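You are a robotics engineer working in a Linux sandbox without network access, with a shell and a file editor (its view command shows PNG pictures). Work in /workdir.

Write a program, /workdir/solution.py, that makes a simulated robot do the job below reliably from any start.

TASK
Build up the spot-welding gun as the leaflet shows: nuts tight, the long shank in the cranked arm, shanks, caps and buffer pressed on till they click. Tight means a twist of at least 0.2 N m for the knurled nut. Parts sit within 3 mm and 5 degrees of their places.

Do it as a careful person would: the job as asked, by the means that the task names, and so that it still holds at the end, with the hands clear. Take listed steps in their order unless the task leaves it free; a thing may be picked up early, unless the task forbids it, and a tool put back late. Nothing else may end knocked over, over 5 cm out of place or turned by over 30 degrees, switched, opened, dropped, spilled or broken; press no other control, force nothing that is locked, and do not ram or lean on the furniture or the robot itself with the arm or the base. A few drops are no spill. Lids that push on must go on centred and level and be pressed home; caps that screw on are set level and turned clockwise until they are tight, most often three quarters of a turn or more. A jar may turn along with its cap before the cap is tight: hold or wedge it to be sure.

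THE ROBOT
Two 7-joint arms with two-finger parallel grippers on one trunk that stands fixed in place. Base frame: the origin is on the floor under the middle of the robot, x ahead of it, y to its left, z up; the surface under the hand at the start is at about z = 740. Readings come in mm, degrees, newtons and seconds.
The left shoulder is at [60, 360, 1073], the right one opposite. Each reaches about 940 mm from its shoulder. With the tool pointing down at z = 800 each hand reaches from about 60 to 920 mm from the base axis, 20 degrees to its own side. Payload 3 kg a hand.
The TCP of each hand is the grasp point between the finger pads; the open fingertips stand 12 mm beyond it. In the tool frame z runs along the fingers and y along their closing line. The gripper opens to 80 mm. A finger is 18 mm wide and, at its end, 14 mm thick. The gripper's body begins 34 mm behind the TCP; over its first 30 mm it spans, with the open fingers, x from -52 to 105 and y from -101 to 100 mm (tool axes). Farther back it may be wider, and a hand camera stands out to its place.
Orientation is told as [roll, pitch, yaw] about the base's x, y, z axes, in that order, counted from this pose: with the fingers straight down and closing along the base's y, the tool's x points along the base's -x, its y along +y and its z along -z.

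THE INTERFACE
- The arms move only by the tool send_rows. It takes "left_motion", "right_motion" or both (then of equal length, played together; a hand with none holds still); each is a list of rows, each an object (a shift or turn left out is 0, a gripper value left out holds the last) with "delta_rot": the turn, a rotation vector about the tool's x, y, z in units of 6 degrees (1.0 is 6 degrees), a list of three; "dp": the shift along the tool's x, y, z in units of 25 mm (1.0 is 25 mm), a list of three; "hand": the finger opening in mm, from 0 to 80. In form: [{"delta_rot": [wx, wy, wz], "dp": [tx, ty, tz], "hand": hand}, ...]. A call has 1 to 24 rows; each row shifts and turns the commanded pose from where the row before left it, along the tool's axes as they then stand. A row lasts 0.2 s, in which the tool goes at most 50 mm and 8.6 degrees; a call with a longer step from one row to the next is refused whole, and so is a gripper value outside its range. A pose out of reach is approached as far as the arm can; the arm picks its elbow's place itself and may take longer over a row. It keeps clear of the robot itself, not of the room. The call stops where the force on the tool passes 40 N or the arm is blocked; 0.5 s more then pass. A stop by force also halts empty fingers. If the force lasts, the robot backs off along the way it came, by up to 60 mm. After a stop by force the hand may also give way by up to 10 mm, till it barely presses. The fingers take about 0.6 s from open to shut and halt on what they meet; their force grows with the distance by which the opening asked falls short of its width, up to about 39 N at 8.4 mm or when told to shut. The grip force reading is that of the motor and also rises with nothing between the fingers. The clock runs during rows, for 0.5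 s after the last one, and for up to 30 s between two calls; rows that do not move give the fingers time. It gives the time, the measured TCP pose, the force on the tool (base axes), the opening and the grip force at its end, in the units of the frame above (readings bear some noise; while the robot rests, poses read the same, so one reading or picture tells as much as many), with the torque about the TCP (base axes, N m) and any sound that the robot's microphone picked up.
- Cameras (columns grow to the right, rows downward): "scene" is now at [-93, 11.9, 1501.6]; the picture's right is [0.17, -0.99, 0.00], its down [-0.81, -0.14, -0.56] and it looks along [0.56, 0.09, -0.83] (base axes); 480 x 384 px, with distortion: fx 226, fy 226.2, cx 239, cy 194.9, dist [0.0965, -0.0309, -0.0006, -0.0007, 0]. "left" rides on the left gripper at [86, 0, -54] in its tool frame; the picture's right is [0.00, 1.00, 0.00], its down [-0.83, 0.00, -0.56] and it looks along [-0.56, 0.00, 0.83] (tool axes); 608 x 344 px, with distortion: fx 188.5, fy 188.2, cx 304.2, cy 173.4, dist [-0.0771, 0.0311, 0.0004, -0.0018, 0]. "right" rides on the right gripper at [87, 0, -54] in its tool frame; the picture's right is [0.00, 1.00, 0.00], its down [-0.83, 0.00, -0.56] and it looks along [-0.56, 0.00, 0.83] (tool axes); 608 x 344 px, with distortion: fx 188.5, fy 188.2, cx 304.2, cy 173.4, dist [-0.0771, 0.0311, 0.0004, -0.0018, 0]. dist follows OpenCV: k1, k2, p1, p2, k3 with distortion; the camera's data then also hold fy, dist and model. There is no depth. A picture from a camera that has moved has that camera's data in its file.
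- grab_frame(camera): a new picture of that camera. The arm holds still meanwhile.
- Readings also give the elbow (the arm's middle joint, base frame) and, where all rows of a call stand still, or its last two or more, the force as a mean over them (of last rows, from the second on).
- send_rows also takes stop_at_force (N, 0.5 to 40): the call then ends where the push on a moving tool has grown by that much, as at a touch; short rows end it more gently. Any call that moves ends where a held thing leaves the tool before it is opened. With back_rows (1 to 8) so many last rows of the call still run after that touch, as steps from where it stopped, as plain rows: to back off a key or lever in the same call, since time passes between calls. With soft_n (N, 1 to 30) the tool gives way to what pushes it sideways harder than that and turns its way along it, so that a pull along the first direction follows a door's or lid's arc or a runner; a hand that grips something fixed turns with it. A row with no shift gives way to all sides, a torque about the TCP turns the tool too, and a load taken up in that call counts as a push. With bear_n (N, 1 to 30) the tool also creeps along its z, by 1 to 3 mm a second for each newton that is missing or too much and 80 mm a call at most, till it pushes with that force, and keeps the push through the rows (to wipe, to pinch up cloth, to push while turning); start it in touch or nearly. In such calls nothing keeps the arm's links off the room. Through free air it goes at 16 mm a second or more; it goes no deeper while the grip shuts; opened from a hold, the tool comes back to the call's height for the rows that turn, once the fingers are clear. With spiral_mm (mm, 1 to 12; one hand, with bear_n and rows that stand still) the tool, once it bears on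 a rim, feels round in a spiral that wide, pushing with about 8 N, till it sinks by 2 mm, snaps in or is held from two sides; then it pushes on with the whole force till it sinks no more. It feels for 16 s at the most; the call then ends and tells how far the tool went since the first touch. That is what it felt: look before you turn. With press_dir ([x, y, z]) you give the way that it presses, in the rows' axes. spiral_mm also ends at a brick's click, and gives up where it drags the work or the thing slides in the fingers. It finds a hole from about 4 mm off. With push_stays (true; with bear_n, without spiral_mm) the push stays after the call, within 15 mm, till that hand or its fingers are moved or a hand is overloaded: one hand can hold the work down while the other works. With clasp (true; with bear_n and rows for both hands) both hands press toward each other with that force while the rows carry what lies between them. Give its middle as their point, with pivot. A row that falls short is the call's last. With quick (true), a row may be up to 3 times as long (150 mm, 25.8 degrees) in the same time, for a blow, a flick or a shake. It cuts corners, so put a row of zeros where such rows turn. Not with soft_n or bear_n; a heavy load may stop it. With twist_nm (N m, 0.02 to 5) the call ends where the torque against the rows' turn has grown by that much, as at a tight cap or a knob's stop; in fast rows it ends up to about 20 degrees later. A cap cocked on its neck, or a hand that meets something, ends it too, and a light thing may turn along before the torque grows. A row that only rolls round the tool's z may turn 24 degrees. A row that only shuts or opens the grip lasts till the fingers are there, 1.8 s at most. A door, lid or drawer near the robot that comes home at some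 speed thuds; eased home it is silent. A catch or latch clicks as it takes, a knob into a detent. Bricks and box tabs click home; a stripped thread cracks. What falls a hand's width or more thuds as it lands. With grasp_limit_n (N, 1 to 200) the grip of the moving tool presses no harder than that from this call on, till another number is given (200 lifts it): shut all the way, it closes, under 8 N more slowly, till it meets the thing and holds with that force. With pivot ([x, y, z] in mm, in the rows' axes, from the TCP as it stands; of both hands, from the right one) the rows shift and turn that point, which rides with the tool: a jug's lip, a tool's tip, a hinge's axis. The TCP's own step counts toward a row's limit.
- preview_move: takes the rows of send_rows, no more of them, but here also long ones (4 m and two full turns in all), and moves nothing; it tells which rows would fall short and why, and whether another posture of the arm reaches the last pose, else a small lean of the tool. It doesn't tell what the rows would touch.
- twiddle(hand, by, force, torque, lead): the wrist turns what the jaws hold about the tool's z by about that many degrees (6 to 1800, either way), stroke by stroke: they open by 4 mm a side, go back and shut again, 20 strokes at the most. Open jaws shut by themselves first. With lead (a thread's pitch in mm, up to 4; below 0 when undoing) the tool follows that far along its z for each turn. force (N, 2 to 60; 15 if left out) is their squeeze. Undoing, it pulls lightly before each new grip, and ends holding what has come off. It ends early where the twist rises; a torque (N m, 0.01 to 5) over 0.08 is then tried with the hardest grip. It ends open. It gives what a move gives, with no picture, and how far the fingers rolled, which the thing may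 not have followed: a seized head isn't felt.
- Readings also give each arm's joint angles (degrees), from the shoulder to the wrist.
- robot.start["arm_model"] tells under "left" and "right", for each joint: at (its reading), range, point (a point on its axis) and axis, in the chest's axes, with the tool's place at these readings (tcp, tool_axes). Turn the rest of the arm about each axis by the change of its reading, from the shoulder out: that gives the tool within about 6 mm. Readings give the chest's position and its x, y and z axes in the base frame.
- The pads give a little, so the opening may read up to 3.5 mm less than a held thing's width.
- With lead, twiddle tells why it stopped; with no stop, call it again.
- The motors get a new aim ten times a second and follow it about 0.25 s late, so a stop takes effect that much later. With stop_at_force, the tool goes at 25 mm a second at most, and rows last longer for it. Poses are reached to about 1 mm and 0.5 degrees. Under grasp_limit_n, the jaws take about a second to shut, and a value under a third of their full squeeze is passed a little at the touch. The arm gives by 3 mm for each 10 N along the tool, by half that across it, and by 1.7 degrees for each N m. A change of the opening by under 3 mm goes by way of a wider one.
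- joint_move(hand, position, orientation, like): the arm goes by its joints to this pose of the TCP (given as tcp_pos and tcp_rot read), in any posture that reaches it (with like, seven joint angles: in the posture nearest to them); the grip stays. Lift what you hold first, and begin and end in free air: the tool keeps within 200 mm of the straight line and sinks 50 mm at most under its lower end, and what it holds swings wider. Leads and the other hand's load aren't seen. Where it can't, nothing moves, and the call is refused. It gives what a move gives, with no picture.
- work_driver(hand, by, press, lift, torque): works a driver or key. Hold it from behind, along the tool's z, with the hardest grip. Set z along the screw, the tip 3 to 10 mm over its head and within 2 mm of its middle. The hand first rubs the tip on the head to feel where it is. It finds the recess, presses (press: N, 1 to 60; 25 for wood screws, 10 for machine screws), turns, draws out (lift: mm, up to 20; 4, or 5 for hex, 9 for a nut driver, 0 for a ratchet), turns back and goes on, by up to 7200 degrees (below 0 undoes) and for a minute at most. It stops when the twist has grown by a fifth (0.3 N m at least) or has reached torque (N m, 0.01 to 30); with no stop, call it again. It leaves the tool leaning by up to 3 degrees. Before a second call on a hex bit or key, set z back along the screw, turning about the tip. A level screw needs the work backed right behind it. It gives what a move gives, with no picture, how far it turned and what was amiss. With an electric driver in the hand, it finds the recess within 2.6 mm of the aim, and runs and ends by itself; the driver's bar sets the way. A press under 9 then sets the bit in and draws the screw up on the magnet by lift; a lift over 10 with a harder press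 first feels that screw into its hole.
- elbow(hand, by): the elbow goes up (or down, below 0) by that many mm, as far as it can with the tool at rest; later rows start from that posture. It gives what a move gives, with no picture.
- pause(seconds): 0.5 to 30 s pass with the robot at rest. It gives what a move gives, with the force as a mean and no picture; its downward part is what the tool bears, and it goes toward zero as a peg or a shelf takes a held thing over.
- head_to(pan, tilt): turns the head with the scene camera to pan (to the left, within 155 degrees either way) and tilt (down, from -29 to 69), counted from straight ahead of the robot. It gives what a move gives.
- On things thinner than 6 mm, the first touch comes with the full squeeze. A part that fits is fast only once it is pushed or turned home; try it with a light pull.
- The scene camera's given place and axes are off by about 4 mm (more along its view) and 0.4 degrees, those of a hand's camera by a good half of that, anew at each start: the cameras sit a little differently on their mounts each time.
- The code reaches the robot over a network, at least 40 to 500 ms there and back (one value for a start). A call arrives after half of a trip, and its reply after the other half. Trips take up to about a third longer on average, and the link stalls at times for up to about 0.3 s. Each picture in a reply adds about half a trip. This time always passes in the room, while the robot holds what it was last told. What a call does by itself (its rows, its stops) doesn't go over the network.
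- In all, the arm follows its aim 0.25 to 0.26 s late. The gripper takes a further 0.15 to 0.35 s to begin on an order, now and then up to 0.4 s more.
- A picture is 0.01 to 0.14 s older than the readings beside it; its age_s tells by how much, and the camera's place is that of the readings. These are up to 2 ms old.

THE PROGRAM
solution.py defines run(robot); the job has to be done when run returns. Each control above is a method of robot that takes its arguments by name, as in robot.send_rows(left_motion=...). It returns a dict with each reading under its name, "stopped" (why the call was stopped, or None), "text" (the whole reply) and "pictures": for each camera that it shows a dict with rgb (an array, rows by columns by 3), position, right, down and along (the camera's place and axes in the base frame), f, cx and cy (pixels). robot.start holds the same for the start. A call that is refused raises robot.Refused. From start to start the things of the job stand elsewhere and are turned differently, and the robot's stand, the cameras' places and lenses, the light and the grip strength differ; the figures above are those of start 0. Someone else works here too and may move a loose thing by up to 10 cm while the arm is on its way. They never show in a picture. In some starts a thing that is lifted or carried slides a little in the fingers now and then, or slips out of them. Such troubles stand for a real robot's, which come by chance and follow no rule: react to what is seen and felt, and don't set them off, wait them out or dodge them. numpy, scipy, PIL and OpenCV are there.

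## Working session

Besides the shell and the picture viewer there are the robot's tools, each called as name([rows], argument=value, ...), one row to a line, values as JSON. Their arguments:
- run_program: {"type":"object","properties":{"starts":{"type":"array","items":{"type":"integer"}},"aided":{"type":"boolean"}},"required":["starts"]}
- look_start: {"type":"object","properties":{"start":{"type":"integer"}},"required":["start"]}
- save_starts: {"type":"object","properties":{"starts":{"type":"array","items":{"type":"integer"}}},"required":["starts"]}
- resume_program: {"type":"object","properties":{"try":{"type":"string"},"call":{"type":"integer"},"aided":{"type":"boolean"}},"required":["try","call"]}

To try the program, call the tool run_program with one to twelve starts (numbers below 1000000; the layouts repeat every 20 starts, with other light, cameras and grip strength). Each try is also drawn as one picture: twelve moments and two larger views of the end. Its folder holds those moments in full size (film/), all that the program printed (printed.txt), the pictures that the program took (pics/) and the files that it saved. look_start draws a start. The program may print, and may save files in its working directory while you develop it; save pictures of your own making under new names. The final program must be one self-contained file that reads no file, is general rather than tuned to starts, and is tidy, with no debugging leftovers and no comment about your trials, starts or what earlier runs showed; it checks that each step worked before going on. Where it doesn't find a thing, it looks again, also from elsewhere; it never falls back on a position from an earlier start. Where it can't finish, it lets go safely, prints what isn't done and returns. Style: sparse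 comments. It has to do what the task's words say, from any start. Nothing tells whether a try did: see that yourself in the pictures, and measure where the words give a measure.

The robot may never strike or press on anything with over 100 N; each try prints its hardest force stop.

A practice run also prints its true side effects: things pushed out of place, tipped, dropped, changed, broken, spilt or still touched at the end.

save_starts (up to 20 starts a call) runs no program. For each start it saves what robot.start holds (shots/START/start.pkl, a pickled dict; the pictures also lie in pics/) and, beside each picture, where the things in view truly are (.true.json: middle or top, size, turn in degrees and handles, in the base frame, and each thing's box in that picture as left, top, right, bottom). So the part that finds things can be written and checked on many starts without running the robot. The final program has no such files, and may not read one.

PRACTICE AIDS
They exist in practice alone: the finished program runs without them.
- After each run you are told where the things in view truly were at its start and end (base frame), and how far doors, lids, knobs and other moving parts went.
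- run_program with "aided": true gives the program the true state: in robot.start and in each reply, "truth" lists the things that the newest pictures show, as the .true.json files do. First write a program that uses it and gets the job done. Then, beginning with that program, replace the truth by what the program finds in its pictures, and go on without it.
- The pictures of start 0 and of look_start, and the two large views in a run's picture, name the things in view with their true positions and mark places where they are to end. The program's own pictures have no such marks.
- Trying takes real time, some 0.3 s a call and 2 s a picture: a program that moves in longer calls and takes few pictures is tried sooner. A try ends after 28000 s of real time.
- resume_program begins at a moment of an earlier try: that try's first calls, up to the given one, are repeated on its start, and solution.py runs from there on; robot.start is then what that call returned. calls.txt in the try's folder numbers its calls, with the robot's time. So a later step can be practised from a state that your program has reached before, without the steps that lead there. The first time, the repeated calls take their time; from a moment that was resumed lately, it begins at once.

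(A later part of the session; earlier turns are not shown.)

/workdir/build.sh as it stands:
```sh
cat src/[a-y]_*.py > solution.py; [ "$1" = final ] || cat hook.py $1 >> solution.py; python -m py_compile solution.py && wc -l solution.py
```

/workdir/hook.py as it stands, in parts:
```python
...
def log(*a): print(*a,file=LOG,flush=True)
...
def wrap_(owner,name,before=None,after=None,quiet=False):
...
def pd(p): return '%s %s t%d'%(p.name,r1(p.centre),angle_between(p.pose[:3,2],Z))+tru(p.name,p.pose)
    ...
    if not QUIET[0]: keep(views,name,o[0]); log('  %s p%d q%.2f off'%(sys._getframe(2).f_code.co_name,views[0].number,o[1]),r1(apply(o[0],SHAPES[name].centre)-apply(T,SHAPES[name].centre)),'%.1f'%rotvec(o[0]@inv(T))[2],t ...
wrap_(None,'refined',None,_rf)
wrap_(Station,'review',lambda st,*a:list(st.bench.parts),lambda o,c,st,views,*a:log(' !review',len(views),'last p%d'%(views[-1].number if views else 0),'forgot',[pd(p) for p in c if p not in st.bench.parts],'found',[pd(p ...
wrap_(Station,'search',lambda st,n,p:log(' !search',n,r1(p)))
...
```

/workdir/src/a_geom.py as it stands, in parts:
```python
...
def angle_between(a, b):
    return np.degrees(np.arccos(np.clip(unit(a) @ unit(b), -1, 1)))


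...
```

```bash
cd /workdir && export OMP_NUM_THREADS=1 PYTHONPATH=.:$PYTHONPATH && python - <<'E'
s=open('hook.py').read()
s=s.replace("wrap_(None,'refined',None,_rf)","wrap_(None,'refined',None,_rf)\nwrap_(None,'rival',None,lambda o,c,vs,p:o[1]>0.02 and log(' !rival',pd(p),len(vs),'gain %.2f t%d'%(o[1],angle_between(o[0][:3,2],Z))),True)")
open('hook.py','w').write(s)
E
sh build.sh && timeout 400 python fake.py 3 | tail -5
```

```text
2792 solution.py
fitted 20
```

```bash
cd /workdir && cp -r src bak/src022
```

```text
(no output)
```

run_program(starts=[100,101,102,103,104,105,106,107,108,109,110,111], aided=true)

```text
start 100: the program ran to its end; ended at 2203 s after 1345 calls; force stops 1, the hardest at 40 N; side effects: none; picture: runs/022_start100/film.png
truly, at the start (base frame, mm): straight copper arm middle [257.0, 215.0, 750.0], turned -83.0 degrees; black clamp plate middle [352.0, 302.0, 745.0], turned -92.0 degrees; thrust washer middle [599.0, -163.0, 757.0], turned -87.0 degrees; cranked moving arm middle [482.0, 562.0, 760.0], turned -139.0 degrees; large pivot bush middle [502.0, -93.0, 752.0], turned -97.0 degrees; spacer sleeve middle [337.0, -248.0, 755.0], turned -38.0 degrees; green side plate middle [331.0, 111.0, 745.0], turned -83.0 degrees; small link bush middle [601.0, -211.0, 755.0], turned 175.0 degrees; link pin middle [274.0, -68.0, 759.0], turned 153.0 degrees; braided copper shunt middle [485.0, 353.0, 747.0], turned 166.0 degrees; knurled nut middle [248.0, 62.0, 747.0], turned 168.0 degrees; knurled nut middle [275.0, -273.0, 747.0], turned 76.0 degrees; knurled nut middle [268.0, -182.0, 747.0], turned 166.0 degrees; knurled nut middle [373.0, -184.0, 747.0], turned 78.0 degrees; knurled nut middle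 [331.0, 12.0, 747.0], turned 138.0 degrees; rubber buffer middle [395.0, -393.0, 749.0], turned 71.0 degrees
truly, at the end (base frame, mm): straight copper arm middle [396.0, 170.0, 785.0], turned -90.0 degrees; black clamp plate middle [396.0, 96.0, 800.0], turned -90.0 degrees; cranked moving arm middle [525.0, 174.0, 795.0], turned -91.0 degrees; spacer sleeve middle [496.0, 26.0, 785.0], turned -22.0 degrees; green side plate middle [496.0, 58.0, 805.0], turned -90.0 degrees; small link bush middle [558.0, 83.0, 793.0], turned 143.0 degrees; link pin middle [558.0, 83.0, 793.0], turned -168.0 degrees; braided copper shunt middle [486.0, 101.0, 802.0], turned -90.0 degrees; knurled nut middle [396.0, 96.0, 812.0], turned 152.0 degrees; knurled nut middle [442.0, 52.0, 807.0], turned 54.0 degrees; knurled nut middle [496.0, 26.0, 818.0], turned -143.0 degrees; knurled nut middle [496.0, 90.0, 818.0], turned 117.0 degrees; knurled nut middle [529.0, 151.0, 807.0], turned -76.0 degrees; rubber buffer middle [563.0, 134.0, 784.0], turned 179.0 degrees; domed electrode cap middle [434.0, 265.0, 785.0], turned 90.0 degrees; long electrode shank middle [512.0, 266.0, 785.0], turned 89.0 degrees

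start 101: the program ran to its end; ended at 2553 s after 1713 calls; force stops 0; side effects: none; picture: runs/022_start101/film.png
truly, at the start (base frame, mm): straight copper arm middle [437.0, 269.0, 750.0], turned 106.0 degrees; black clamp plate middle [456.0, 475.0, 745.0], turned 37.0 degrees; thrust washer middle [677.0, -60.0, 757.0], turned -90.0 degrees; cranked moving arm middle [493.0, 580.0, 760.0], turned 0.0 degrees; large pivot bush middle [759.0, 15.0, 752.0], turned 16.0 degrees; spacer sleeve middle [456.0, -291.0, 755.0], turned 46.0 degrees; green side plate middle [472.0, 34.0, 745.0], turned 11.0 degrees; small link bush middle [391.0, 21.0, 747.0], turned 131.0 degrees; link pin middle [435.0, 86.0, 759.0], turned -134.0 degrees; braided copper shunt middle [751.0, 553.0, 747.0], turned -119.0 degrees; knurled nut middle [384.0, 106.0, 747.0], turned -116.0 degrees; knurled nut middle [667.0, -277.0, 747.0], turned 83.0 degrees; knurled nut middle [445.0, -79.0, 747.0], turned -11.0 degrees; knurled nut middle [432.0, -189.0, 747.0], turned 17.0 degrees; knurled nut middle [461.0, 130.0, 747.0], turned -95.0 degrees; rubber buffer middle [397.0, -118.0, 749.0], turned -56.0 degrees
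truly, at the end (base frame, mm): straight copper arm middle [546.0, 270.0, 785.0], turned -90.0 degrees; black clamp plate middle [546.0, 196.0, 800.0], turned -90.0 degrees; cranked moving arm middle [675.0, 274.0, 795.0], turned -90.0 degrees; spacer sleeve middle [646.0, 126.0, 785.0], turned 113.0 degrees; green side plate middle [646.0, 158.0, 805.0], turned -90.0 degrees; small link bush middle [708.0, 183.0, 793.0], turned 105.0 degrees; link pin middle [708.0, 182.0, 793.0], turned -123.0 degrees; braided copper shunt middle [636.0, 201.0, 802.0], turned -90.0 degrees; knurled nut middle [646.0, 190.0, 818.0], turned -79.0 degrees; knurled nut middle [678.0, 251.0, 807.0], turned -32.0 degrees; knurled nut middle [646.0, 126.0, 818.0], turned 26.0 degrees; knurled nut middle [592.0, 152.0, 807.0], turned -16.0 degrees; knurled nut middle [546.0, 196.0, 812.0], turned 168.0 degrees; rubber buffer middle [713.0, 234.0, 784.0], turned -9.0 degrees; short electrode shank middle [561.0, 365.0, 785.0], turned 90.0 degrees; domed electrode cap middle [583.0, 365.0, 785.0], turned 90.0 degrees

start 102: the program ran to its end; ended at 2486 s after 1432 calls; force stops 0; side effects: none; picture: runs/022_start102/film.png
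truly, at the start (base frame, mm): straight copper arm middle [321.0, 68.0, 750.0], turned -87.0 degrees; black clamp plate middle [582.0, 233.0, 745.0], turned -15.0 degrees; thrust washer middle [577.0, -210.0, 757.0], turned -90.0 degrees; cranked moving arm middle [368.0, 361.0, 760.0], turned 85.0 degrees; large pivot bush middle [685.0, 145.0, 752.0], turned -149.0 degrees; spacer sleeve middle [356.0, -400.0, 755.0], turned -60.0 degrees; green side plate middle [376.0, 70.0, 745.0], turned -94.0 degrees; small link bush middle [646.0, -293.0, 747.0], turned 70.0 degrees; link pin middle [660.0, -77.0, 759.0], turned -95.0 degrees; braided copper shunt middle [599.0, 348.0, 747.0], turned 33.0 degrees; knurled nut middle [305.0, -84.0, 747.0], turned -106.0 degrees; knurled nut middle [306.0, -355.0, 747.0], turned -144.0 degrees; knurled nut middle [331.0, -292.0, 747.0], turned 178.0 degrees; knurled nut middle [309.0, -234.0, 747.0], turned 156.0 degrees; knurled nut middle [381.0, -17.0, 747.0], turned -179.0 degrees; rubber buffer middle [649.0, -197.0, 749.0], turned 18.0 degrees
truly, at the end (base frame, mm): straight copper arm middle [446.0, 120.0, 785.0], turned -90.0 degrees; black clamp plate middle [446.0, 46.0, 800.0], turned -90.0 degrees; cranked moving arm middle [574.0, 123.0, 795.0], turned -90.0 degrees; spacer sleeve middle [546.0, -24.0, 785.0], turned -45.0 degrees; green side plate middle [546.0, 8.0, 805.0], turned -90.0 degrees; small link bush middle [608.0, 32.0, 793.0], turned 102.0 degrees; link pin middle [608.0, 32.0, 793.0], turned 169.0 degrees; braided copper shunt middle [536.0, 51.0, 802.0], turned -90.0 degrees; knurled nut middle [446.0, 46.0, 812.0], turned -123.0 degrees; knurled nut middle [578.0, 100.0, 807.0], turned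 -105.0 degrees; knurled nut middle [492.0, 2.0, 807.0], turned 145.0 degrees; knurled nut middle [546.0, -24.0, 818.0], turned 177.0 degrees; knurled nut middle [546.0, 40.0, 818.0], turned -131.0 degrees; rubber buffer middle [613.0, 84.0, 784.0], turned 75.0 degrees; short electrode shank middle [461.0, 215.0, 785.0], turned 90.0 degrees; domed electrode cap middle [482.0, 215.0, 785.0], turned 90.0 degrees

start 103: the program ran to its end; ended at 2165 s after 1280 calls; force stops 0; side effects: none; picture: runs/022_start103/film.png
truly, at the start (base frame, mm): straight copper arm middle [293.0, 279.0, 750.0], turned -89.0 degrees; black clamp plate middle [382.0, 362.0, 745.0], turned -99.0 degrees; thrust washer middle [577.0, -110.0, 757.0], turned -90.0 degrees; cranked moving arm middle [352.0, 530.0, 760.0], turned -119.0 degrees; large pivot bush middle [646.0, -196.0, 752.0], turned -144.0 degrees; spacer sleeve middle [495.0, -62.0, 755.0], turned -81.0 degrees; green side plate middle [529.0, 373.0, 745.0], turned -62.0 degrees; link pin middle [495.0, -268.0, 767.0], turned -175.0 degrees; braided copper shunt middle [619.0, 524.0, 747.0], turned -124.0 degrees; knurled nut middle [349.0, -139.0, 747.0], turned -13.0 degrees; knurled nut middle [315.0, 78.0, 747.0], turned 55.0 degrees; knurled nut middle [344.0, -6.0, 747.0], turned 167.0 degrees; knurled nut middle [328.0, -236.0, 747.0], turned 45.0 degrees; knurled nut middle [665.0, -255.0, 747.0], turned -162.0 degrees; rubber buffer middle [681.0, -172.0, 749.0], turned -99.0 degrees; short electrode shank middle [448.0, -104.0, 756.0], turned 90.0 degrees
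truly, at the end (base frame, mm): straight copper arm middle [445.0, 220.0, 785.0], turned -89.0 degrees; black clamp plate middle [446.0, 146.0, 800.0], turned 90.0 degrees; cranked moving arm middle [575.0, 224.0, 795.0], turned -90.0 degrees; spacer sleeve middle [546.0, 76.0, 785.0], turned -20.0 degrees; green side plate middle [546.0, 108.0, 805.0], turned 90.0 degrees; small link bush middle [608.0, 132.0, 793.0], turned -133.0 degrees; link pin middle [608.0, 133.0, 793.0], turned -146.0 degrees; braided copper shunt middle [536.0, 150.0, 802.0], turned -90.0 degrees; knurled nut middle [546.0, 76.0, 818.0], turned 22.0 degrees; knurled nut middle [446.0, 146.0, 812.0], turned 44.0 degrees; knurled nut middle [546.0, 140.0, 818.0], turned 174.0 degrees; knurled nut middle [492.0, 102.0, 807.0], turned 14.0 degrees; knurled nut middle [578.0, 201.0, 807.0], turned 162.0 degrees; rubber buffer middle [613.0, 184.0, 784.0], turned -87.0 degrees; short electrode shank middle [460.0, 315.0, 785.0], turned -89.0 degrees; domed electrode cap middle [482.0, 316.0, 785.0], turned 91.0 degrees

start 104: the program ran to its end; ended at 2116 s after 1325 calls; force stops 0; side effects: none; picture: runs/022_start104/film.png
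truly, at the start (base frame, mm): straight copper arm middle [299.0, 212.0, 750.0], turned -92.0 degrees; black clamp plate middle [420.0, 267.0, 745.0], turned 142.0 degrees; thrust washer middle [491.0, -181.0, 757.0], turned -82.0 degrees; cranked moving arm middle [313.0, 497.0, 760.0], turned -96.0 degrees; large pivot bush middle [654.0, -156.0, 752.0], turned 127.0 degrees; spacer sleeve middle [676.0, -77.0, 755.0], turned 48.0 degrees; green side plate middle [298.0, 19.0, 745.0], turned 9.0 degrees; small link bush middle [299.0, -293.0, 747.0], turned -46.0 degrees; link pin middle [359.0, 101.0, 759.0], turned -176.0 degrees; braided copper shunt middle [472.0, 542.0, 747.0], turned 1.0 degrees; knurled nut middle [361.0, -118.0, 747.0], turned 87.0 degrees; knurled nut middle [286.0, -346.0, 747.0], turned 13.0 degrees; knurled nut middle [291.0, -199.0, 747.0], turned 124.0 degrees; knurled nut middle [311.0, -36.0, 747.0], turned 179.0 degrees; knurled nut middle [489.0, -118.0, 747.0], turned 12.0 degrees; rubber buffer middle [753.0, -166.0, 749.0], turned 8.0 degrees
truly, at the end (base frame, mm): straight copper arm middle [395.0, 170.0, 785.0], turned -89.0 degrees; black clamp plate middle [396.0, 96.0, 800.0], turned 91.0 degrees; cranked moving arm middle [524.0, 174.0, 795.0], turned -90.0 degrees; spacer sleeve middle [496.0, 26.0, 785.0], turned 2.0 degrees; green side plate middle [496.0, 58.0, 805.0], turned 90.0 degrees; small link bush middle [558.0, 83.0, 793.0], turned -5.0 degrees; link pin middle [558.0, 83.0, 793.0], turned 57.0 degrees; braided copper shunt middle [486.0, 101.0, 802.0], turned -90.0 degrees; knurled nut middle [496.0, 26.0, 818.0], turned 117.0 degrees; knurled nut middle [528.0, 151.0, 807.0], turned 70.0 degrees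; knurled nut middle [442.0, 52.0, 807.0], turned 62.0 degrees; knurled nut middle [396.0, 96.0, 812.0], turned 136.0 degrees; knurled nut middle [496.0, 90.0, 818.0], turned 79.0 degrees; rubber buffer middle [563.0, 134.0, 784.0], turned 36.0 degrees; short electrode shank middle [410.0, 265.0, 785.0], turned 91.0 degrees; domed electrode cap middle [432.0, 266.0, 785.0], turned 91.0 degrees

start 105: the program ran to its end; ended at 1995 s after 1207 calls; force stops 1, the hardest at 40 N; side effects: none; picture: runs/022_start105/film.png
truly, at the start (base frame, mm): straight copper arm middle [312.0, 297.0, 750.0], turned -87.0 degrees; black clamp plate middle [566.0, 428.0, 745.0], turned -170.0 degrees; thrust washer middle [588.0, -87.0, 757.0], turned -90.0 degrees; cranked moving arm middle [334.0, 539.0, 760.0], turned -93.0 degrees; large pivot bush middle [526.0, 3.0, 751.0], turned -180.0 degrees; spacer sleeve middle [505.0, -85.0, 763.0], turned 13.0 degrees; green side plate middle [443.0, 403.0, 745.0], turned 83.0 degrees; small link bush middle [382.0, -100.0, 747.0], turned -31.0 degrees; link pin middle [303.0, -147.0, 759.0], turned 124.0 degrees; braided copper shunt middle [489.0, 579.0, 747.0], turned 30.0 degrees; knurled nut middle [391.0, 212.0, 747.0], turned 131.0 degrees; knurled nut middle [480.0, -293.0, 747.0], turned 108.0 degrees; knurled nut middle [313.0, -33.0, 747.0], turned 12.0 degrees; knurled nut middle [391.0, -30.0, 747.0], turned 65.0 degrees; knurled nut middle [384.0, -294.0, 747.0], turned -146.0 degrees; rubber buffer middle [659.0, -114.0, 749.0], turned 148.0 degrees
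truly, at the end (base frame, mm): straight copper arm middle [446.0, 270.0, 785.0], turned -90.0 degrees; black clamp plate middle [446.0, 196.0, 800.0], turned 90.0 degrees; cranked moving arm middle [575.0, 274.0, 795.0], turned -90.0 degrees; spacer sleeve middle [546.0, 126.0, 785.0], turned 12.0 degrees; green side plate middle [546.0, 158.0, 805.0], turned -90.0 degrees; small link bush middle [608.0, 183.0, 793.0], turned 27.0 degrees; link pin middle [608.0, 183.0, 793.0], turned 171.0 degrees; braided copper shunt middle [535.0, 201.0, 802.0], turned -90.0 degrees; knurled nut middle [578.0, 251.0, 807.0], turned 139.0 degrees; knurled nut middle [546.0, 126.0, 818.0], turned 153.0 degrees; knurled nut middle [546.0, 190.0, 818.0], turned 63.0 degrees; knurled nut middle [446.0, 196.0, 812.0], turned 60.0 degrees; knurled nut middle [492.0, 152.0, 807.0], turned -179.0 degrees; rubber buffer middle [613.0, 234.0, 784.0], turned 178.0 degrees; short electrode shank middle [462.0, 365.0, 785.0], turned 90.0 degrees; domed electrode cap middle [484.0, 365.0, 785.0], turned 90.0 degrees

start 106: the program ran to its end; ended at 1868 s after 1226 calls; force stops 0; side effects: none; picture: runs/022_start106/film.png
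truly, at the start (base frame, mm): straight copper arm middle [300.0, 228.0, 750.0], turned -96.0 degrees; black clamp plate middle [383.0, 280.0, 745.0], turned -63.0 degrees; thrust washer middle [585.0, -170.0, 757.0], turned -89.0 degrees; cranked moving arm middle [448.0, 595.0, 760.0], turned -48.0 degrees; large pivot bush middle [331.0, -271.0, 752.0], turned 169.0 degrees; spacer sleeve middle [352.0, -93.0, 755.0], turned 178.0 degrees; green side plate middle [374.0, 134.0, 745.0], turned -86.0 degrees; small link bush middle [666.0, -217.0, 747.0], turned 68.0 degrees; link pin middle [639.0, 50.0, 759.0], turned 82.0 degrees; braided copper shunt middle [438.0, 393.0, 747.0], turned 7.0 degrees; knurled nut middle [281.0, -40.0, 747.0], turned -98.0 degrees; knurled nut middle [719.0, -199.0, 747.0], turned 124.0 degrees; knurled nut middle [325.0, 52.0, 747.0], turned -29.0 degrees; knurled nut middle [347.0, -22.0, 747.0], turned -64.0 degrees; knurled nut middle [324.0, -171.0, 747.0], turned -152.0 degrees; rubber buffer middle [573.0, -110.0, 749.0], turned -127.0 degrees
truly, at the end (base frame, mm): straight copper arm middle [446.0, 170.0, 785.0], turned -90.0 degrees; black clamp plate middle [446.0, 96.0, 800.0], turned -90.0 degrees; cranked moving arm middle [575.0, 173.0, 795.0], turned -91.0 degrees; large pivot bush middle [546.0, 90.0, 788.0], turned 74.0 degrees; spacer sleeve middle [546.0, 26.0, 785.0], turned 178.0 degrees; green side plate middle [546.0, 58.0, 805.0], turned -90.0 degrees; small link bush middle [608.0, 82.0, 793.0], turned 99.0 degrees; link pin middle [608.0, 82.0, 793.0], turned 48.0 degrees; braided copper shunt middle [536.0, 101.0, 802.0], turned -90.0 degrees; knurled nut middle [158.0, -20.0, 59.0], turned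 -150.0 degrees; knurled nut middle [492.0, 52.0, 807.0], turned -57.0 degrees; knurled nut middle [446.0, 96.0, 812.0], turned -43.0 degrees; knurled nut middle [546.0, 90.0, 818.0], turned -46.0 degrees; knurled nut middle [546.0, 26.0, 818.0], turned -161.0 degrees; rubber buffer middle [613.0, 134.0, 784.0], turned -52.0 degrees; short electrode shank middle [456.0, -167.0, 756.0], turned 91.0 degrees
Stopped: the nut is nowhere to be seen. Not fitted: nut, short shank, long shank, cap, cap.

start 107: the program ran to its end; ended at 2341 s after 1384 calls; force stops 0; side effects: none; picture: runs/022_start107/film.png
truly, at the start (base frame, mm): straight copper arm middle [559.0, 296.0, 750.0], turned -90.0 degrees; black clamp plate middle [571.0, 138.0, 745.0], turned 12.0 degrees; thrust washer middle [788.0, -34.0, 757.0], turned -91.0 degrees; cranked moving arm middle [568.0, 600.0, 760.0], turned -90.0 degrees; large pivot bush middle [515.0, -240.0, 752.0], turned -55.0 degrees; spacer sleeve middle [862.0, 146.0, 749.0], turned -82.0 degrees; green side plate middle [725.0, 468.0, 745.0], turned -62.0 degrees; small link bush middle [848.0, -8.0, 747.0], turned -132.0 degrees; link pin middle [835.0, 39.0, 759.0], turned 131.0 degrees; braided copper shunt middle [781.0, 697.0, 747.0], turned -154.0 degrees; knurled nut middle [589.0, 5.0, 747.0], turned -76.0 degrees; knurled nut middle [652.0, 34.0, 747.0], turned -75.0 degrees; knurled nut middle [580.0, -175.0, 747.0], turned 11.0 degrees; knurled nut middle [897.0, -89.0, 747.0], turned 107.0 degrees; knurled nut middle [594.0, -111.0, 747.0], turned -168.0 degrees; rubber buffer middle [559.0, -58.0, 749.0], turned -44.0 degrees
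truly, at the end (base frame, mm): straight copper arm middle [646.0, 320.0, 785.0], turned -90.0 degrees; black clamp plate middle [646.0, 246.0, 800.0], turned -90.0 degrees; cranked moving arm middle [775.0, 324.0, 795.0], turned -90.0 degrees; spacer sleeve middle [746.0, 177.0, 785.0], turned 37.0 degrees; green side plate middle [746.0, 209.0, 805.0], turned 90.0 degrees; small link bush middle [808.0, 233.0, 793.0], turned -109.0 degrees; link pin middle [808.0, 233.0, 793.0], turned -145.0 degrees; braided copper shunt middle [736.0, 251.0, 802.0], turned -90.0 degrees; knurled nut middle [646.0, 246.0, 812.0], turned -150.0 degrees; knurled nut middle [692.0, 202.0, 807.0], turned -90.0 degrees; knurled nut middle [746.0, 176.0, 818.0], turned 46.0 degrees; knurled nut middle [779.0, 301.0, 807.0], turned 74.0 degrees; knurled nut middle [746.0, 240.0, 818.0], turned -163.0 degrees; rubber buffer middle [813.0, 284.0, 784.0], turned 1.0 degrees; short electrode shank middle [661.0, 415.0, 785.0], turned 90.0 degrees; domed electrode cap middle [683.0, 415.0, 785.0], turned 90.0 degrees

start 108: the program ran to its end; ended at 1902 s after 1196 calls; force stops 0; side effects: none; picture: runs/022_start108/film.png
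truly, at the start (base frame, mm): straight copper arm middle [401.0, 304.0, 750.0], turned -89.0 degrees; black clamp plate middle [669.0, 623.0, 745.0], turned -73.0 degrees; thrust washer middle [654.0, -77.0, 757.0], turned -97.0 degrees; cranked moving arm middle [471.0, 569.0, 760.0], turned -107.0 degrees; large pivot bush middle [647.0, 2.0, 751.0], turned 140.0 degrees; spacer sleeve middle [787.0, -98.0, 755.0], turned -18.0 degrees; green side plate middle [475.0, 233.0, 745.0], turned -90.0 degrees; small link bush middle [550.0, -208.0, 755.0], turned 97.0 degrees; link pin middle [633.0, -136.0, 767.0], turned -120.0 degrees; braided copper shunt middle [654.0, 463.0, 747.0], turned -31.0 degrees; knurled nut middle [482.0, 137.0, 747.0], turned 177.0 degrees; knurled nut middle [442.0, -45.0, 747.0], turned -64.0 degrees; knurled nut middle [433.0, -138.0, 747.0], turned 6.0 degrees; knurled nut middle [389.0, -159.0, 747.0], turned -82.0 degrees; knurled nut middle [401.0, -266.0, 747.0], turned 177.0 degrees; rubber buffer middle [827.0, -58.0, 749.0], turned -145.0 degrees
truly, at the end (base frame, mm): straight copper arm middle [546.0, 270.0, 785.0], turned -90.0 degrees; black clamp plate middle [546.0, 196.0, 800.0], turned -90.0 degrees; cranked moving arm middle [674.0, 273.0, 795.0], turned -91.0 degrees; spacer sleeve middle [646.0, 126.0, 785.0], turned -3.0 degrees; green side plate middle [646.0, 158.0, 805.0], turned -90.0 degrees; small link bush middle [707.0, 182.0, 793.0], turned 105.0 degrees; link pin middle [708.0, 182.0, 793.0], turned -79.0 degrees; braided copper shunt middle [635.0, 201.0, 802.0], turned -90.0 degrees; knurled nut middle [546.0, 196.0, 812.0], turned 104.0 degrees; knurled nut middle [646.0, 190.0, 818.0],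 turned -28.0 degrees; knurled nut middle [646.0, 126.0, 818.0], turned 13.0 degrees; knurled nut middle [592.0, 152.0, 807.0], turned -113.0 degrees; knurled nut middle [678.0, 250.0, 807.0], turned -140.0 degrees; rubber buffer middle [713.0, 234.0, 784.0], turned 140.0 degrees; short electrode shank middle [562.0, 365.0, 785.0], turned 90.0 degrees; domed electrode cap middle [584.0, 365.0, 785.0], turned 90.0 degrees

start 109: the program ran to its end; ended at 2285 s after 1504 calls; force stops 0; side effects: none; picture: runs/022_start109/film.png
truly, at the start (base frame, mm): straight copper arm middle [323.0, 161.0, 750.0], turned -85.0 degrees; black clamp plate middle [548.0, 312.0, 745.0], turned -59.0 degrees; thrust washer middle [579.0, -134.0, 757.0], turned -85.0 degrees; cranked moving arm middle [349.0, 406.0, 760.0], turned 81.0 degrees; large pivot bush middle [360.0, -317.0, 752.0], turned 8.0 degrees; spacer sleeve middle [544.0, -298.0, 763.0], turned -143.0 degrees; green side plate middle [387.0, 95.0, 745.0], turned -88.0 degrees; small link bush middle [584.0, -250.0, 756.0], turned 88.0 degrees; link pin middle [304.0, -152.0, 759.0], turned 21.0 degrees; braided copper shunt middle [528.0, 475.0, 747.0], turned -129.0 degrees; knurled nut middle [461.0, 281.0, 747.0], turned -81.0 degrees; knurled nut middle [316.0, -79.0, 747.0], turned 51.0 degrees; knurled nut middle [363.0, 5.0, 747.0], turned 12.0 degrees; knurled nut middle [666.0, -164.0, 747.0], turned -30.0 degrees; knurled nut middle [660.0, -357.0, 747.0], turned -158.0 degrees; rubber buffer middle [495.0, -377.0, 749.0], turned 172.0 degrees
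truly, at the end (base frame, mm): straight copper arm middle [445.0, 170.0, 785.0], turned -89.0 degrees; black clamp plate middle [446.0, 96.0, 800.0], turned -90.0 degrees; cranked moving arm middle [574.0, 173.0, 795.0], turned -91.0 degrees; spacer sleeve middle [546.0, 26.0, 785.0], turned -82.0 degrees; green side plate middle [546.0, 58.0, 805.0], turned -90.0 degrees; small link bush middle [608.0, 82.0, 793.0], turned -9.0 degrees; link pin middle [608.0, 82.0, 793.0], turned 57.0 degrees; braided copper shunt middle [535.0, 100.0, 802.0], turned -90.0 degrees; knurled nut middle [446.0, 96.0, 812.0], turned -151.0 degrees; knurled nut middle [492.0, 52.0, 807.0], turned -2.0 degrees; knurled nut middle [546.0, 90.0, 818.0], turned 5.0 degrees; knurled nut middle [546.0, 26.0, 818.0], turned 18.0 degrees; knurled nut middle [578.0, 150.0, 807.0], turned -147.0 degrees; rubber buffer middle [613.0, 134.0, 784.0], turned -144.0 degrees; short electrode shank middle [460.0, 265.0, 785.0], turned 91.0 degrees; domed electrode cap middle [482.0, 265.0, 785.0], turned 91.0 degrees

start 110: the program ran to its end; ended at 2541 s after 1471 calls; force stops 0; side effects: none; picture: runs/022_start110/film.png
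truly, at the start (base frame, mm): straight copper arm middle [428.0, 391.0, 750.0], turned -79.0 degrees; black clamp plate middle [428.0, 186.0, 745.0], turned 100.0 degrees; thrust washer middle [677.0, -10.0, 757.0], turned -90.0 degrees; cranked moving arm middle [515.0, 678.0, 760.0], turned -109.0 degrees; large pivot bush middle [740.0, -124.0, 752.0], turned 125.0 degrees; spacer sleeve middle [506.0, 72.0, 755.0], turned -172.0 degrees; green side plate middle [493.0, 162.0, 745.0], turned 107.0 degrees; small link bush middle [739.0, 41.0, 747.0], turned -176.0 degrees; link pin middle [449.0, -87.0, 759.0], turned -11.0 degrees; braided copper shunt middle [688.0, 441.0, 747.0], turned -172.0 degrees; knurled nut middle [561.0, 419.0, 747.0], turned -19.0 degrees; knurled nut middle [466.0, -220.0, 747.0], turned 104.0 degrees; knurled nut middle [550.0, 51.0, 747.0], turned -118.0 degrees; knurled nut middle [459.0, 76.0, 747.0], turned -117.0 degrees; knurled nut middle [410.0, 12.0, 747.0], turned -79.0 degrees; rubber buffer middle [398.0, -109.0, 749.0], turned -118.0 degrees
truly, at the end (base frame, mm): straight copper arm middle [546.0, 320.0, 785.0], turned -90.0 degrees; black clamp plate middle [546.0, 246.0, 800.0], turned 90.0 degrees; cranked moving arm middle [674.0, 323.0, 795.0], turned -90.0 degrees; spacer sleeve middle [646.0, 176.0, 785.0], turned -27.0 degrees; green side plate middle [646.0, 208.0, 805.0], turned 90.0 degrees; small link bush middle [707.0, 232.0, 793.0], turned -72.0 degrees; link pin middle [708.0, 232.0, 793.0], turned 11.0 degrees; braided copper shunt middle [635.0, 250.0, 802.0], turned -90.0 degrees; knurled nut middle [546.0, 246.0, 812.0], turned -171.0 degrees; knurled nut middle [592.0, 202.0, 807.0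], turned 86.0 degrees; knurled nut middle [677.0, 300.0, 807.0], turned -47.0 degrees; knurled nut middle [646.0, 240.0, 818.0], turned -114.0 degrees; knurled nut middle [646.0, 176.0, 818.0], turned -45.0 degrees; rubber buffer middle [713.0, 284.0, 784.0], turned -87.0 degrees; short electrode shank middle [561.0, 415.0, 785.0], turned 90.0 degrees; domed electrode cap middle [583.0, 415.0, 785.0], turned 90.0 degrees

start 111: the program ran to its end; ended at 1854 s after 1249 calls; force stops 2, the hardest at 40 N; side effects: none; picture: runs/022_start111/film.png
truly, at the start (base frame, mm): straight copper arm middle [263.0, 243.0, 750.0], turned -91.0 degrees; black clamp plate middle [311.0, 254.0, 745.0], turned 85.0 degrees; thrust washer middle [509.0, -115.0, 757.0], turned -91.0 degrees; cranked moving arm middle [286.0, 478.0, 760.0], turned -87.0 degrees; large pivot bush middle [348.0, -29.0, 752.0], turned 173.0 degrees; spacer sleeve middle [468.0, -223.0, 763.0], turned -19.0 degrees; green side plate middle [298.0, 38.0, 745.0], turned -11.0 degrees; small link bush middle [523.0, -312.0, 747.0], turned -23.0 degrees; link pin middle [547.0, -55.0, 759.0], turned -147.0 degrees; braided copper shunt middle [463.0, 459.0, 747.0], turned 106.0 degrees; knurled nut middle [313.0, -187.0, 747.0], turned -97.0 degrees; knurled nut middle [246.0, -87.0, 747.0], turned -91.0 degrees; knurled nut middle [280.0, -29.0, 747.0], turned -98.0 degrees; knurled nut middle [383.0, -323.0, 747.0], turned 121.0 degrees; knurled nut middle [275.0, -131.0, 747.0], turned 176.0 degrees; rubber buffer middle [568.0, -348.0, 749.0], turned -102.0 degrees
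truly, at the end (base frame, mm): straight copper arm middle [396.0, 220.0, 785.0], turned -90.0 degrees; black clamp plate middle [396.0, 146.0, 800.0], turned 90.0 degrees; cranked moving arm middle [524.0, 223.0, 795.0], turned -91.0 degrees; spacer sleeve middle [496.0, 76.0, 785.0], turned -5.0 degrees; green side plate middle [496.0, 108.0, 805.0], turned -90.0 degrees; small link bush middle [558.0, 132.0, 793.0], turned -39.0 degrees; link pin middle [558.0, 132.0, 793.0], turned -100.0 degrees; braided copper shunt middle [486.0, 150.0, 802.0], turned -91.0 degrees; knurled nut middle [442.0, 102.0, 807.0], turned -162.0 degrees; knurled nut middle [496.0, 140.0, 818.0], turned -56.0 degrees; knurled nut middle [396.0, 146.0, 812.0], turned -118.0 degrees; knurled nut middle [528.0, 200.0, 807.0], turned 147.0 degrees; knurled nut middle [496.0, 76.0, 818.0], turned -147.0 degrees; rubber buffer middle [563.0, 184.0, 784.0], turned -57.0 degrees; domed electrode cap middle [433.0, 316.0, 785.0], turned 90.0 degrees; long electrode shank middle [511.0, 315.0, 785.0], turned 89.0 degrees
```

```bash
cd /workdir; python lg.py 022_start106 15 v | cut -c1-230 | head -60
```

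```text
STEP 15 nut t1702.1 pic169
 !search nut [520.4 -239.1 740.0]
    [1123] r 1  t1703.1 [492.7 51.7 874.9] r[0.3 -0.1 122.8] F[0.7 -0.7 -0.6] M[0.04 0.04 0.02] gap 33.9 gf 0.1 q[25 25 19 117 -13 40 -71] 
    [1124] r 14  t1706.5 [538.0 -223.9 845.0] r[0.0 -0.3 44.9] F[0.6 0.4 0.3] M[-0.03 -0.02 0.03] gap 80.1 gf 0.0 q[13 15 2 138 -1 27 -28] 
    [1125] pic 170 right
    [1126] r 11  t1709.4 [508.4 -218.3 844.3] r[-0.1 0.1 119.4] F[-0.3 -0.1 0.2] M[-0.02 -0.02 -0.01] gap 80.1 gf 0.0 q[2 12 15 143 -8 25 -96] 
    [1127] pic 171 right
    [1128] r 20  t1714.2 [540.1 -250.6 844.0] r[-0.1 0.3 -30.2] F[-0.4 0.5 -0.4] M[0.01 0.02 0.03] gap 80.1 gf 0.1 q[21 15 -8 139 5 27 40] 
    [1129] pic 172 right
 !review 3 last p172 forgot [] found [] missing ['nut']
    [1130] r 5  t1716.3 [625.3 -196.1 862.3] r[0.0 -0.2 -54.6] F[0.4 0.6 0.1] M[0.0 0.02 0.06] gap 80.1 gf 0.1 q[29 25 -13 119 9 37 65] 
    [1131] pic 173 right
    [1132] r 7  t1718.5 [512.9 -134.2 862.7] r[-0.1 0.0 -8.3] F[-1.3 0.5 -0.2] M[0.04 -0.02 -0.01] gap 80.1 gf 0.0 q[30 14 -4 136 2 30 34] 
    [1133] pic 174 right
    [1134] r 5  t1720.3 [427.2 -222.2 863.4] r[-0.1 0.2 20.9] F[0.2 -0.6 0.2] M[0.01 0.0 0.0] gap 80.1 gf 0.1 q[24 -1 -3 158 0 24 0] 
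    [1135] pic 175 right
    [1136] r 5  t1722.2 [485.9 -331.0 862.6] r[-0.1 0.0 38.7] F[-0.6 -0.3 0.1] M[0.0 0.02 0.0] gap 80.1 gf 0.1 q[15 4 -10 152 1 25 -36] 
    [1137] pic 176 right
    [1138] r 6  t1724.1 [605.8 -297.7 861.3] r[0.1 0.1 76.9] F[0.0 -0.7 0.1] M[0.02 0.04 -0.01] gap 80.1 gf 0.0 q[10 19 -4 127 2 34 -72] 
    [1139] pic 177 right
 !review 8 last p177 forgot [] found [] missing ['nut']
    [1140] r 13  t1728.3 [309.1 -539.5 1040.0] r[0.1 -0.1 10.0] F[-0.1 0.2 0.0] M[0.01 0.0 -0.01] gap 80.1 gf 0.1 q[-18 -45 -17 162 -13 63 -34] 
  elbow sag 73
    [1141] l elbow {'by': 200} t1729.3 [308.5 541.7 1036.9] r[-0.2 -0.5 -10.1] F[-0.7 0.1 0.2] M[0.02 -0.02 0.02] gap 23.0 gf 0.1 q[-28 -44 -9 162 -6 61 -41] 
    [1142] l 13  t1733.3 [634.5 319.8 899.7] r[0.0 -0.1 -4.1] F[0.7 0.6 -0.6] M[0.0 0.02 -0.03] gap 80.1 gf 0.1 q[-5 18 9 122 -5 40 3] 
    [1143] pic 178 left
    [1144] l 7  t1736.1 [625.2 540.1 908.9] r[0.1 0.1 17.5] F[-1.0 0.6 0.7] M[0.04 0.01 0.01] gap 80.1 gf 0.2 q[-17 20 0 118 0 43 0] 
    [1145] pic 179 left
    [1146] l 7  t1739.0 [392.5 559.9 909.5] r[-0.1 -0.2 30.8] F[-0.3 -0.1 0.9] M[0.02 0.03 0.01] gap 80.1 gf 0.0 q[-24 -10 -8 158 -2 32 1] 
    [1147] pic 180 left
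    [1148] l 7  t1741.1 [438.1 337.3 893.1] r[-0.2 15.2 -3.7] F[-0.5 0.2 0.0] M[0.01 0.01 0.0] gap 80.1 gf 0.0 q[-5 -2 9 149 1 48 -1] 
    [1149] pic 181 left
    [1150] l 7  t1743.2 [335.5 130.6 898.3] r[0.1 -0.1 -39.9] F[-0.3 0.9 0.5] M[-0.03 0.03 -0.03] gap 80.1 gf 0.1 q[15 -14 28 163 13 30 -9] 
    [1151] pic 182 left
    [1152] l 10  t1746.7 [506.3 122.4 875.8] r[0.1 0.1 29.6] F[0.2 0.5 -0.3] M[0.0 0.01 -0.01] gap 80.1 gf 0.2 q[5 13 22 136 -9 32 64] 
    [1153] pic 183 left
    [1154] l 17  t1750.8 [524.5 54.8 896.4] r[0.1 0.3 -96.9] F[-0.5 -0.7 -0.4] M[0.04 -0.03 0.0] gap 80.1 gf 0.0 q[-8 21 42 125 -22 41 -48] 
    [1155] pic 184 left
  elbow sag 77
    [1156] l elbow {'by': 200} t1752.1 [524.4 54.7 896.5] r[0.1 0.3 -96.8] F[-0.8 0.2 -0.4] M[0.05 0.03 -0.02] gap 80.1 gf 0.0 q[2 19 31 126 -15 40 -53] 
    [1157] l 12  t1755.1 [523.7 152.6 883.6] r[0.3 0.2 176.6] F[0.7 -0.2 0.1] M[-0.01 -0.03 -0.02] gap 80.1 gf 0.0 q[-22 16 44 136 -19 34 -146] 
    [1158] pic 185 left
    [1159] l 23  t1760.4 [311.1 541.0 1040.7] r[-0.1 0.2 -10.1] F[0.4 0.9 -0.1] M[-0.05 0.01 -0.01] gap 80.1 gf 0.0 q[-59 -46 23 161 18 64 -61] 
  elbow sag 71
    [1160] r elbow {'by': 200} t1761.5 [309.5 -539.2 1040.1] r[0.1 0.0 10.1] F[0.1 -0.2 0.0] M[-0.04 0.0 -0.02] gap 80.1 gf 0.0 q[-27 -44 -9 162 -7 62 -40] 
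    [1161] r 19  t1765.8 [699.8 -150.5 891.7] r[-0.1 0.1 18.0] F[-0.4 0.1 0.0] M[0.03 -0.03 0.02] gap 80.1 gf 0.1 q[9 34 10 98 -8 49 5] 
    [1162] pic 186 right
    [1163] r 7  t1768.7 [678.9 -360.0 897.8] r[0.2 0.0 0.0] F[-0.6 -0.9 -0.2] M[0.01 -0.01 0.02] gap 80.1 gf 0.1 q[-4 25 4 112 -2 44 2] 
    [1164] pic 187 right
    [1165] r 7  t1770.8 [467.8 -390.4 900.3] r[-0.1 0.0 -4.2] F[0.3 -0.5 -0.4] M[0.02 0.02 -0.03] gap 80.1 gf 0.1 q[-7 -5 2 154 0 31 0] 
    [1166] pic 188 right
    [1167] r 6  t1772.7 [501.2 -237.5 864.3] r[-0.1 0.1 15.7] F[-0.5 -1.2 -0.5] M[0.04 -0.03 0.03] gap 80.1 gf 0.1 q[4 8 11 146 -4 27 2] 
    [1168] pic 189 right
    [1169] r 6  t1774.7 [357.4 -332.7 877.5] r[0.1 29.7 5.1] F[-0.3 -0.4 0.2] M[-0.01 -0.02 0.03] gap 80.1 gf 0.0 q[-2 -4 7 154 1 59 0] 
    [1170] pic 190 right
    [1171] r 6  t1777.3 [350.8 -144.9 885.0] r[0.1 14.9 36.5] F[-0.2 -0.3 -0.8] M[0.0 -0.03 -0.01] gap 80.1 gf 0.1 q[15 -4 22 153 2 46 -2] 
    [1172] pic 191 right
    [1173] r 5  t1779.1 [360.3 -7.9 890.3] r[0.1 0.4 49.8] F[-1.1 -0.6 -1.1] M[0.02 -0.01 0.0] gap 80.1 gf 0.0 q[21 5 28 144 -4 32 3] 
    [1174] pic 192 right
    [1175] r 9  t1782.3 [497.8 24.0 879.2] r[0.3 -0.1 -12.1] F[-0.1 -0.9 0.1] M[-0.01 -0.02 0.04] gap 80.1 gf 0.0 q[25 22 17 120 -10 38 60] 
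```

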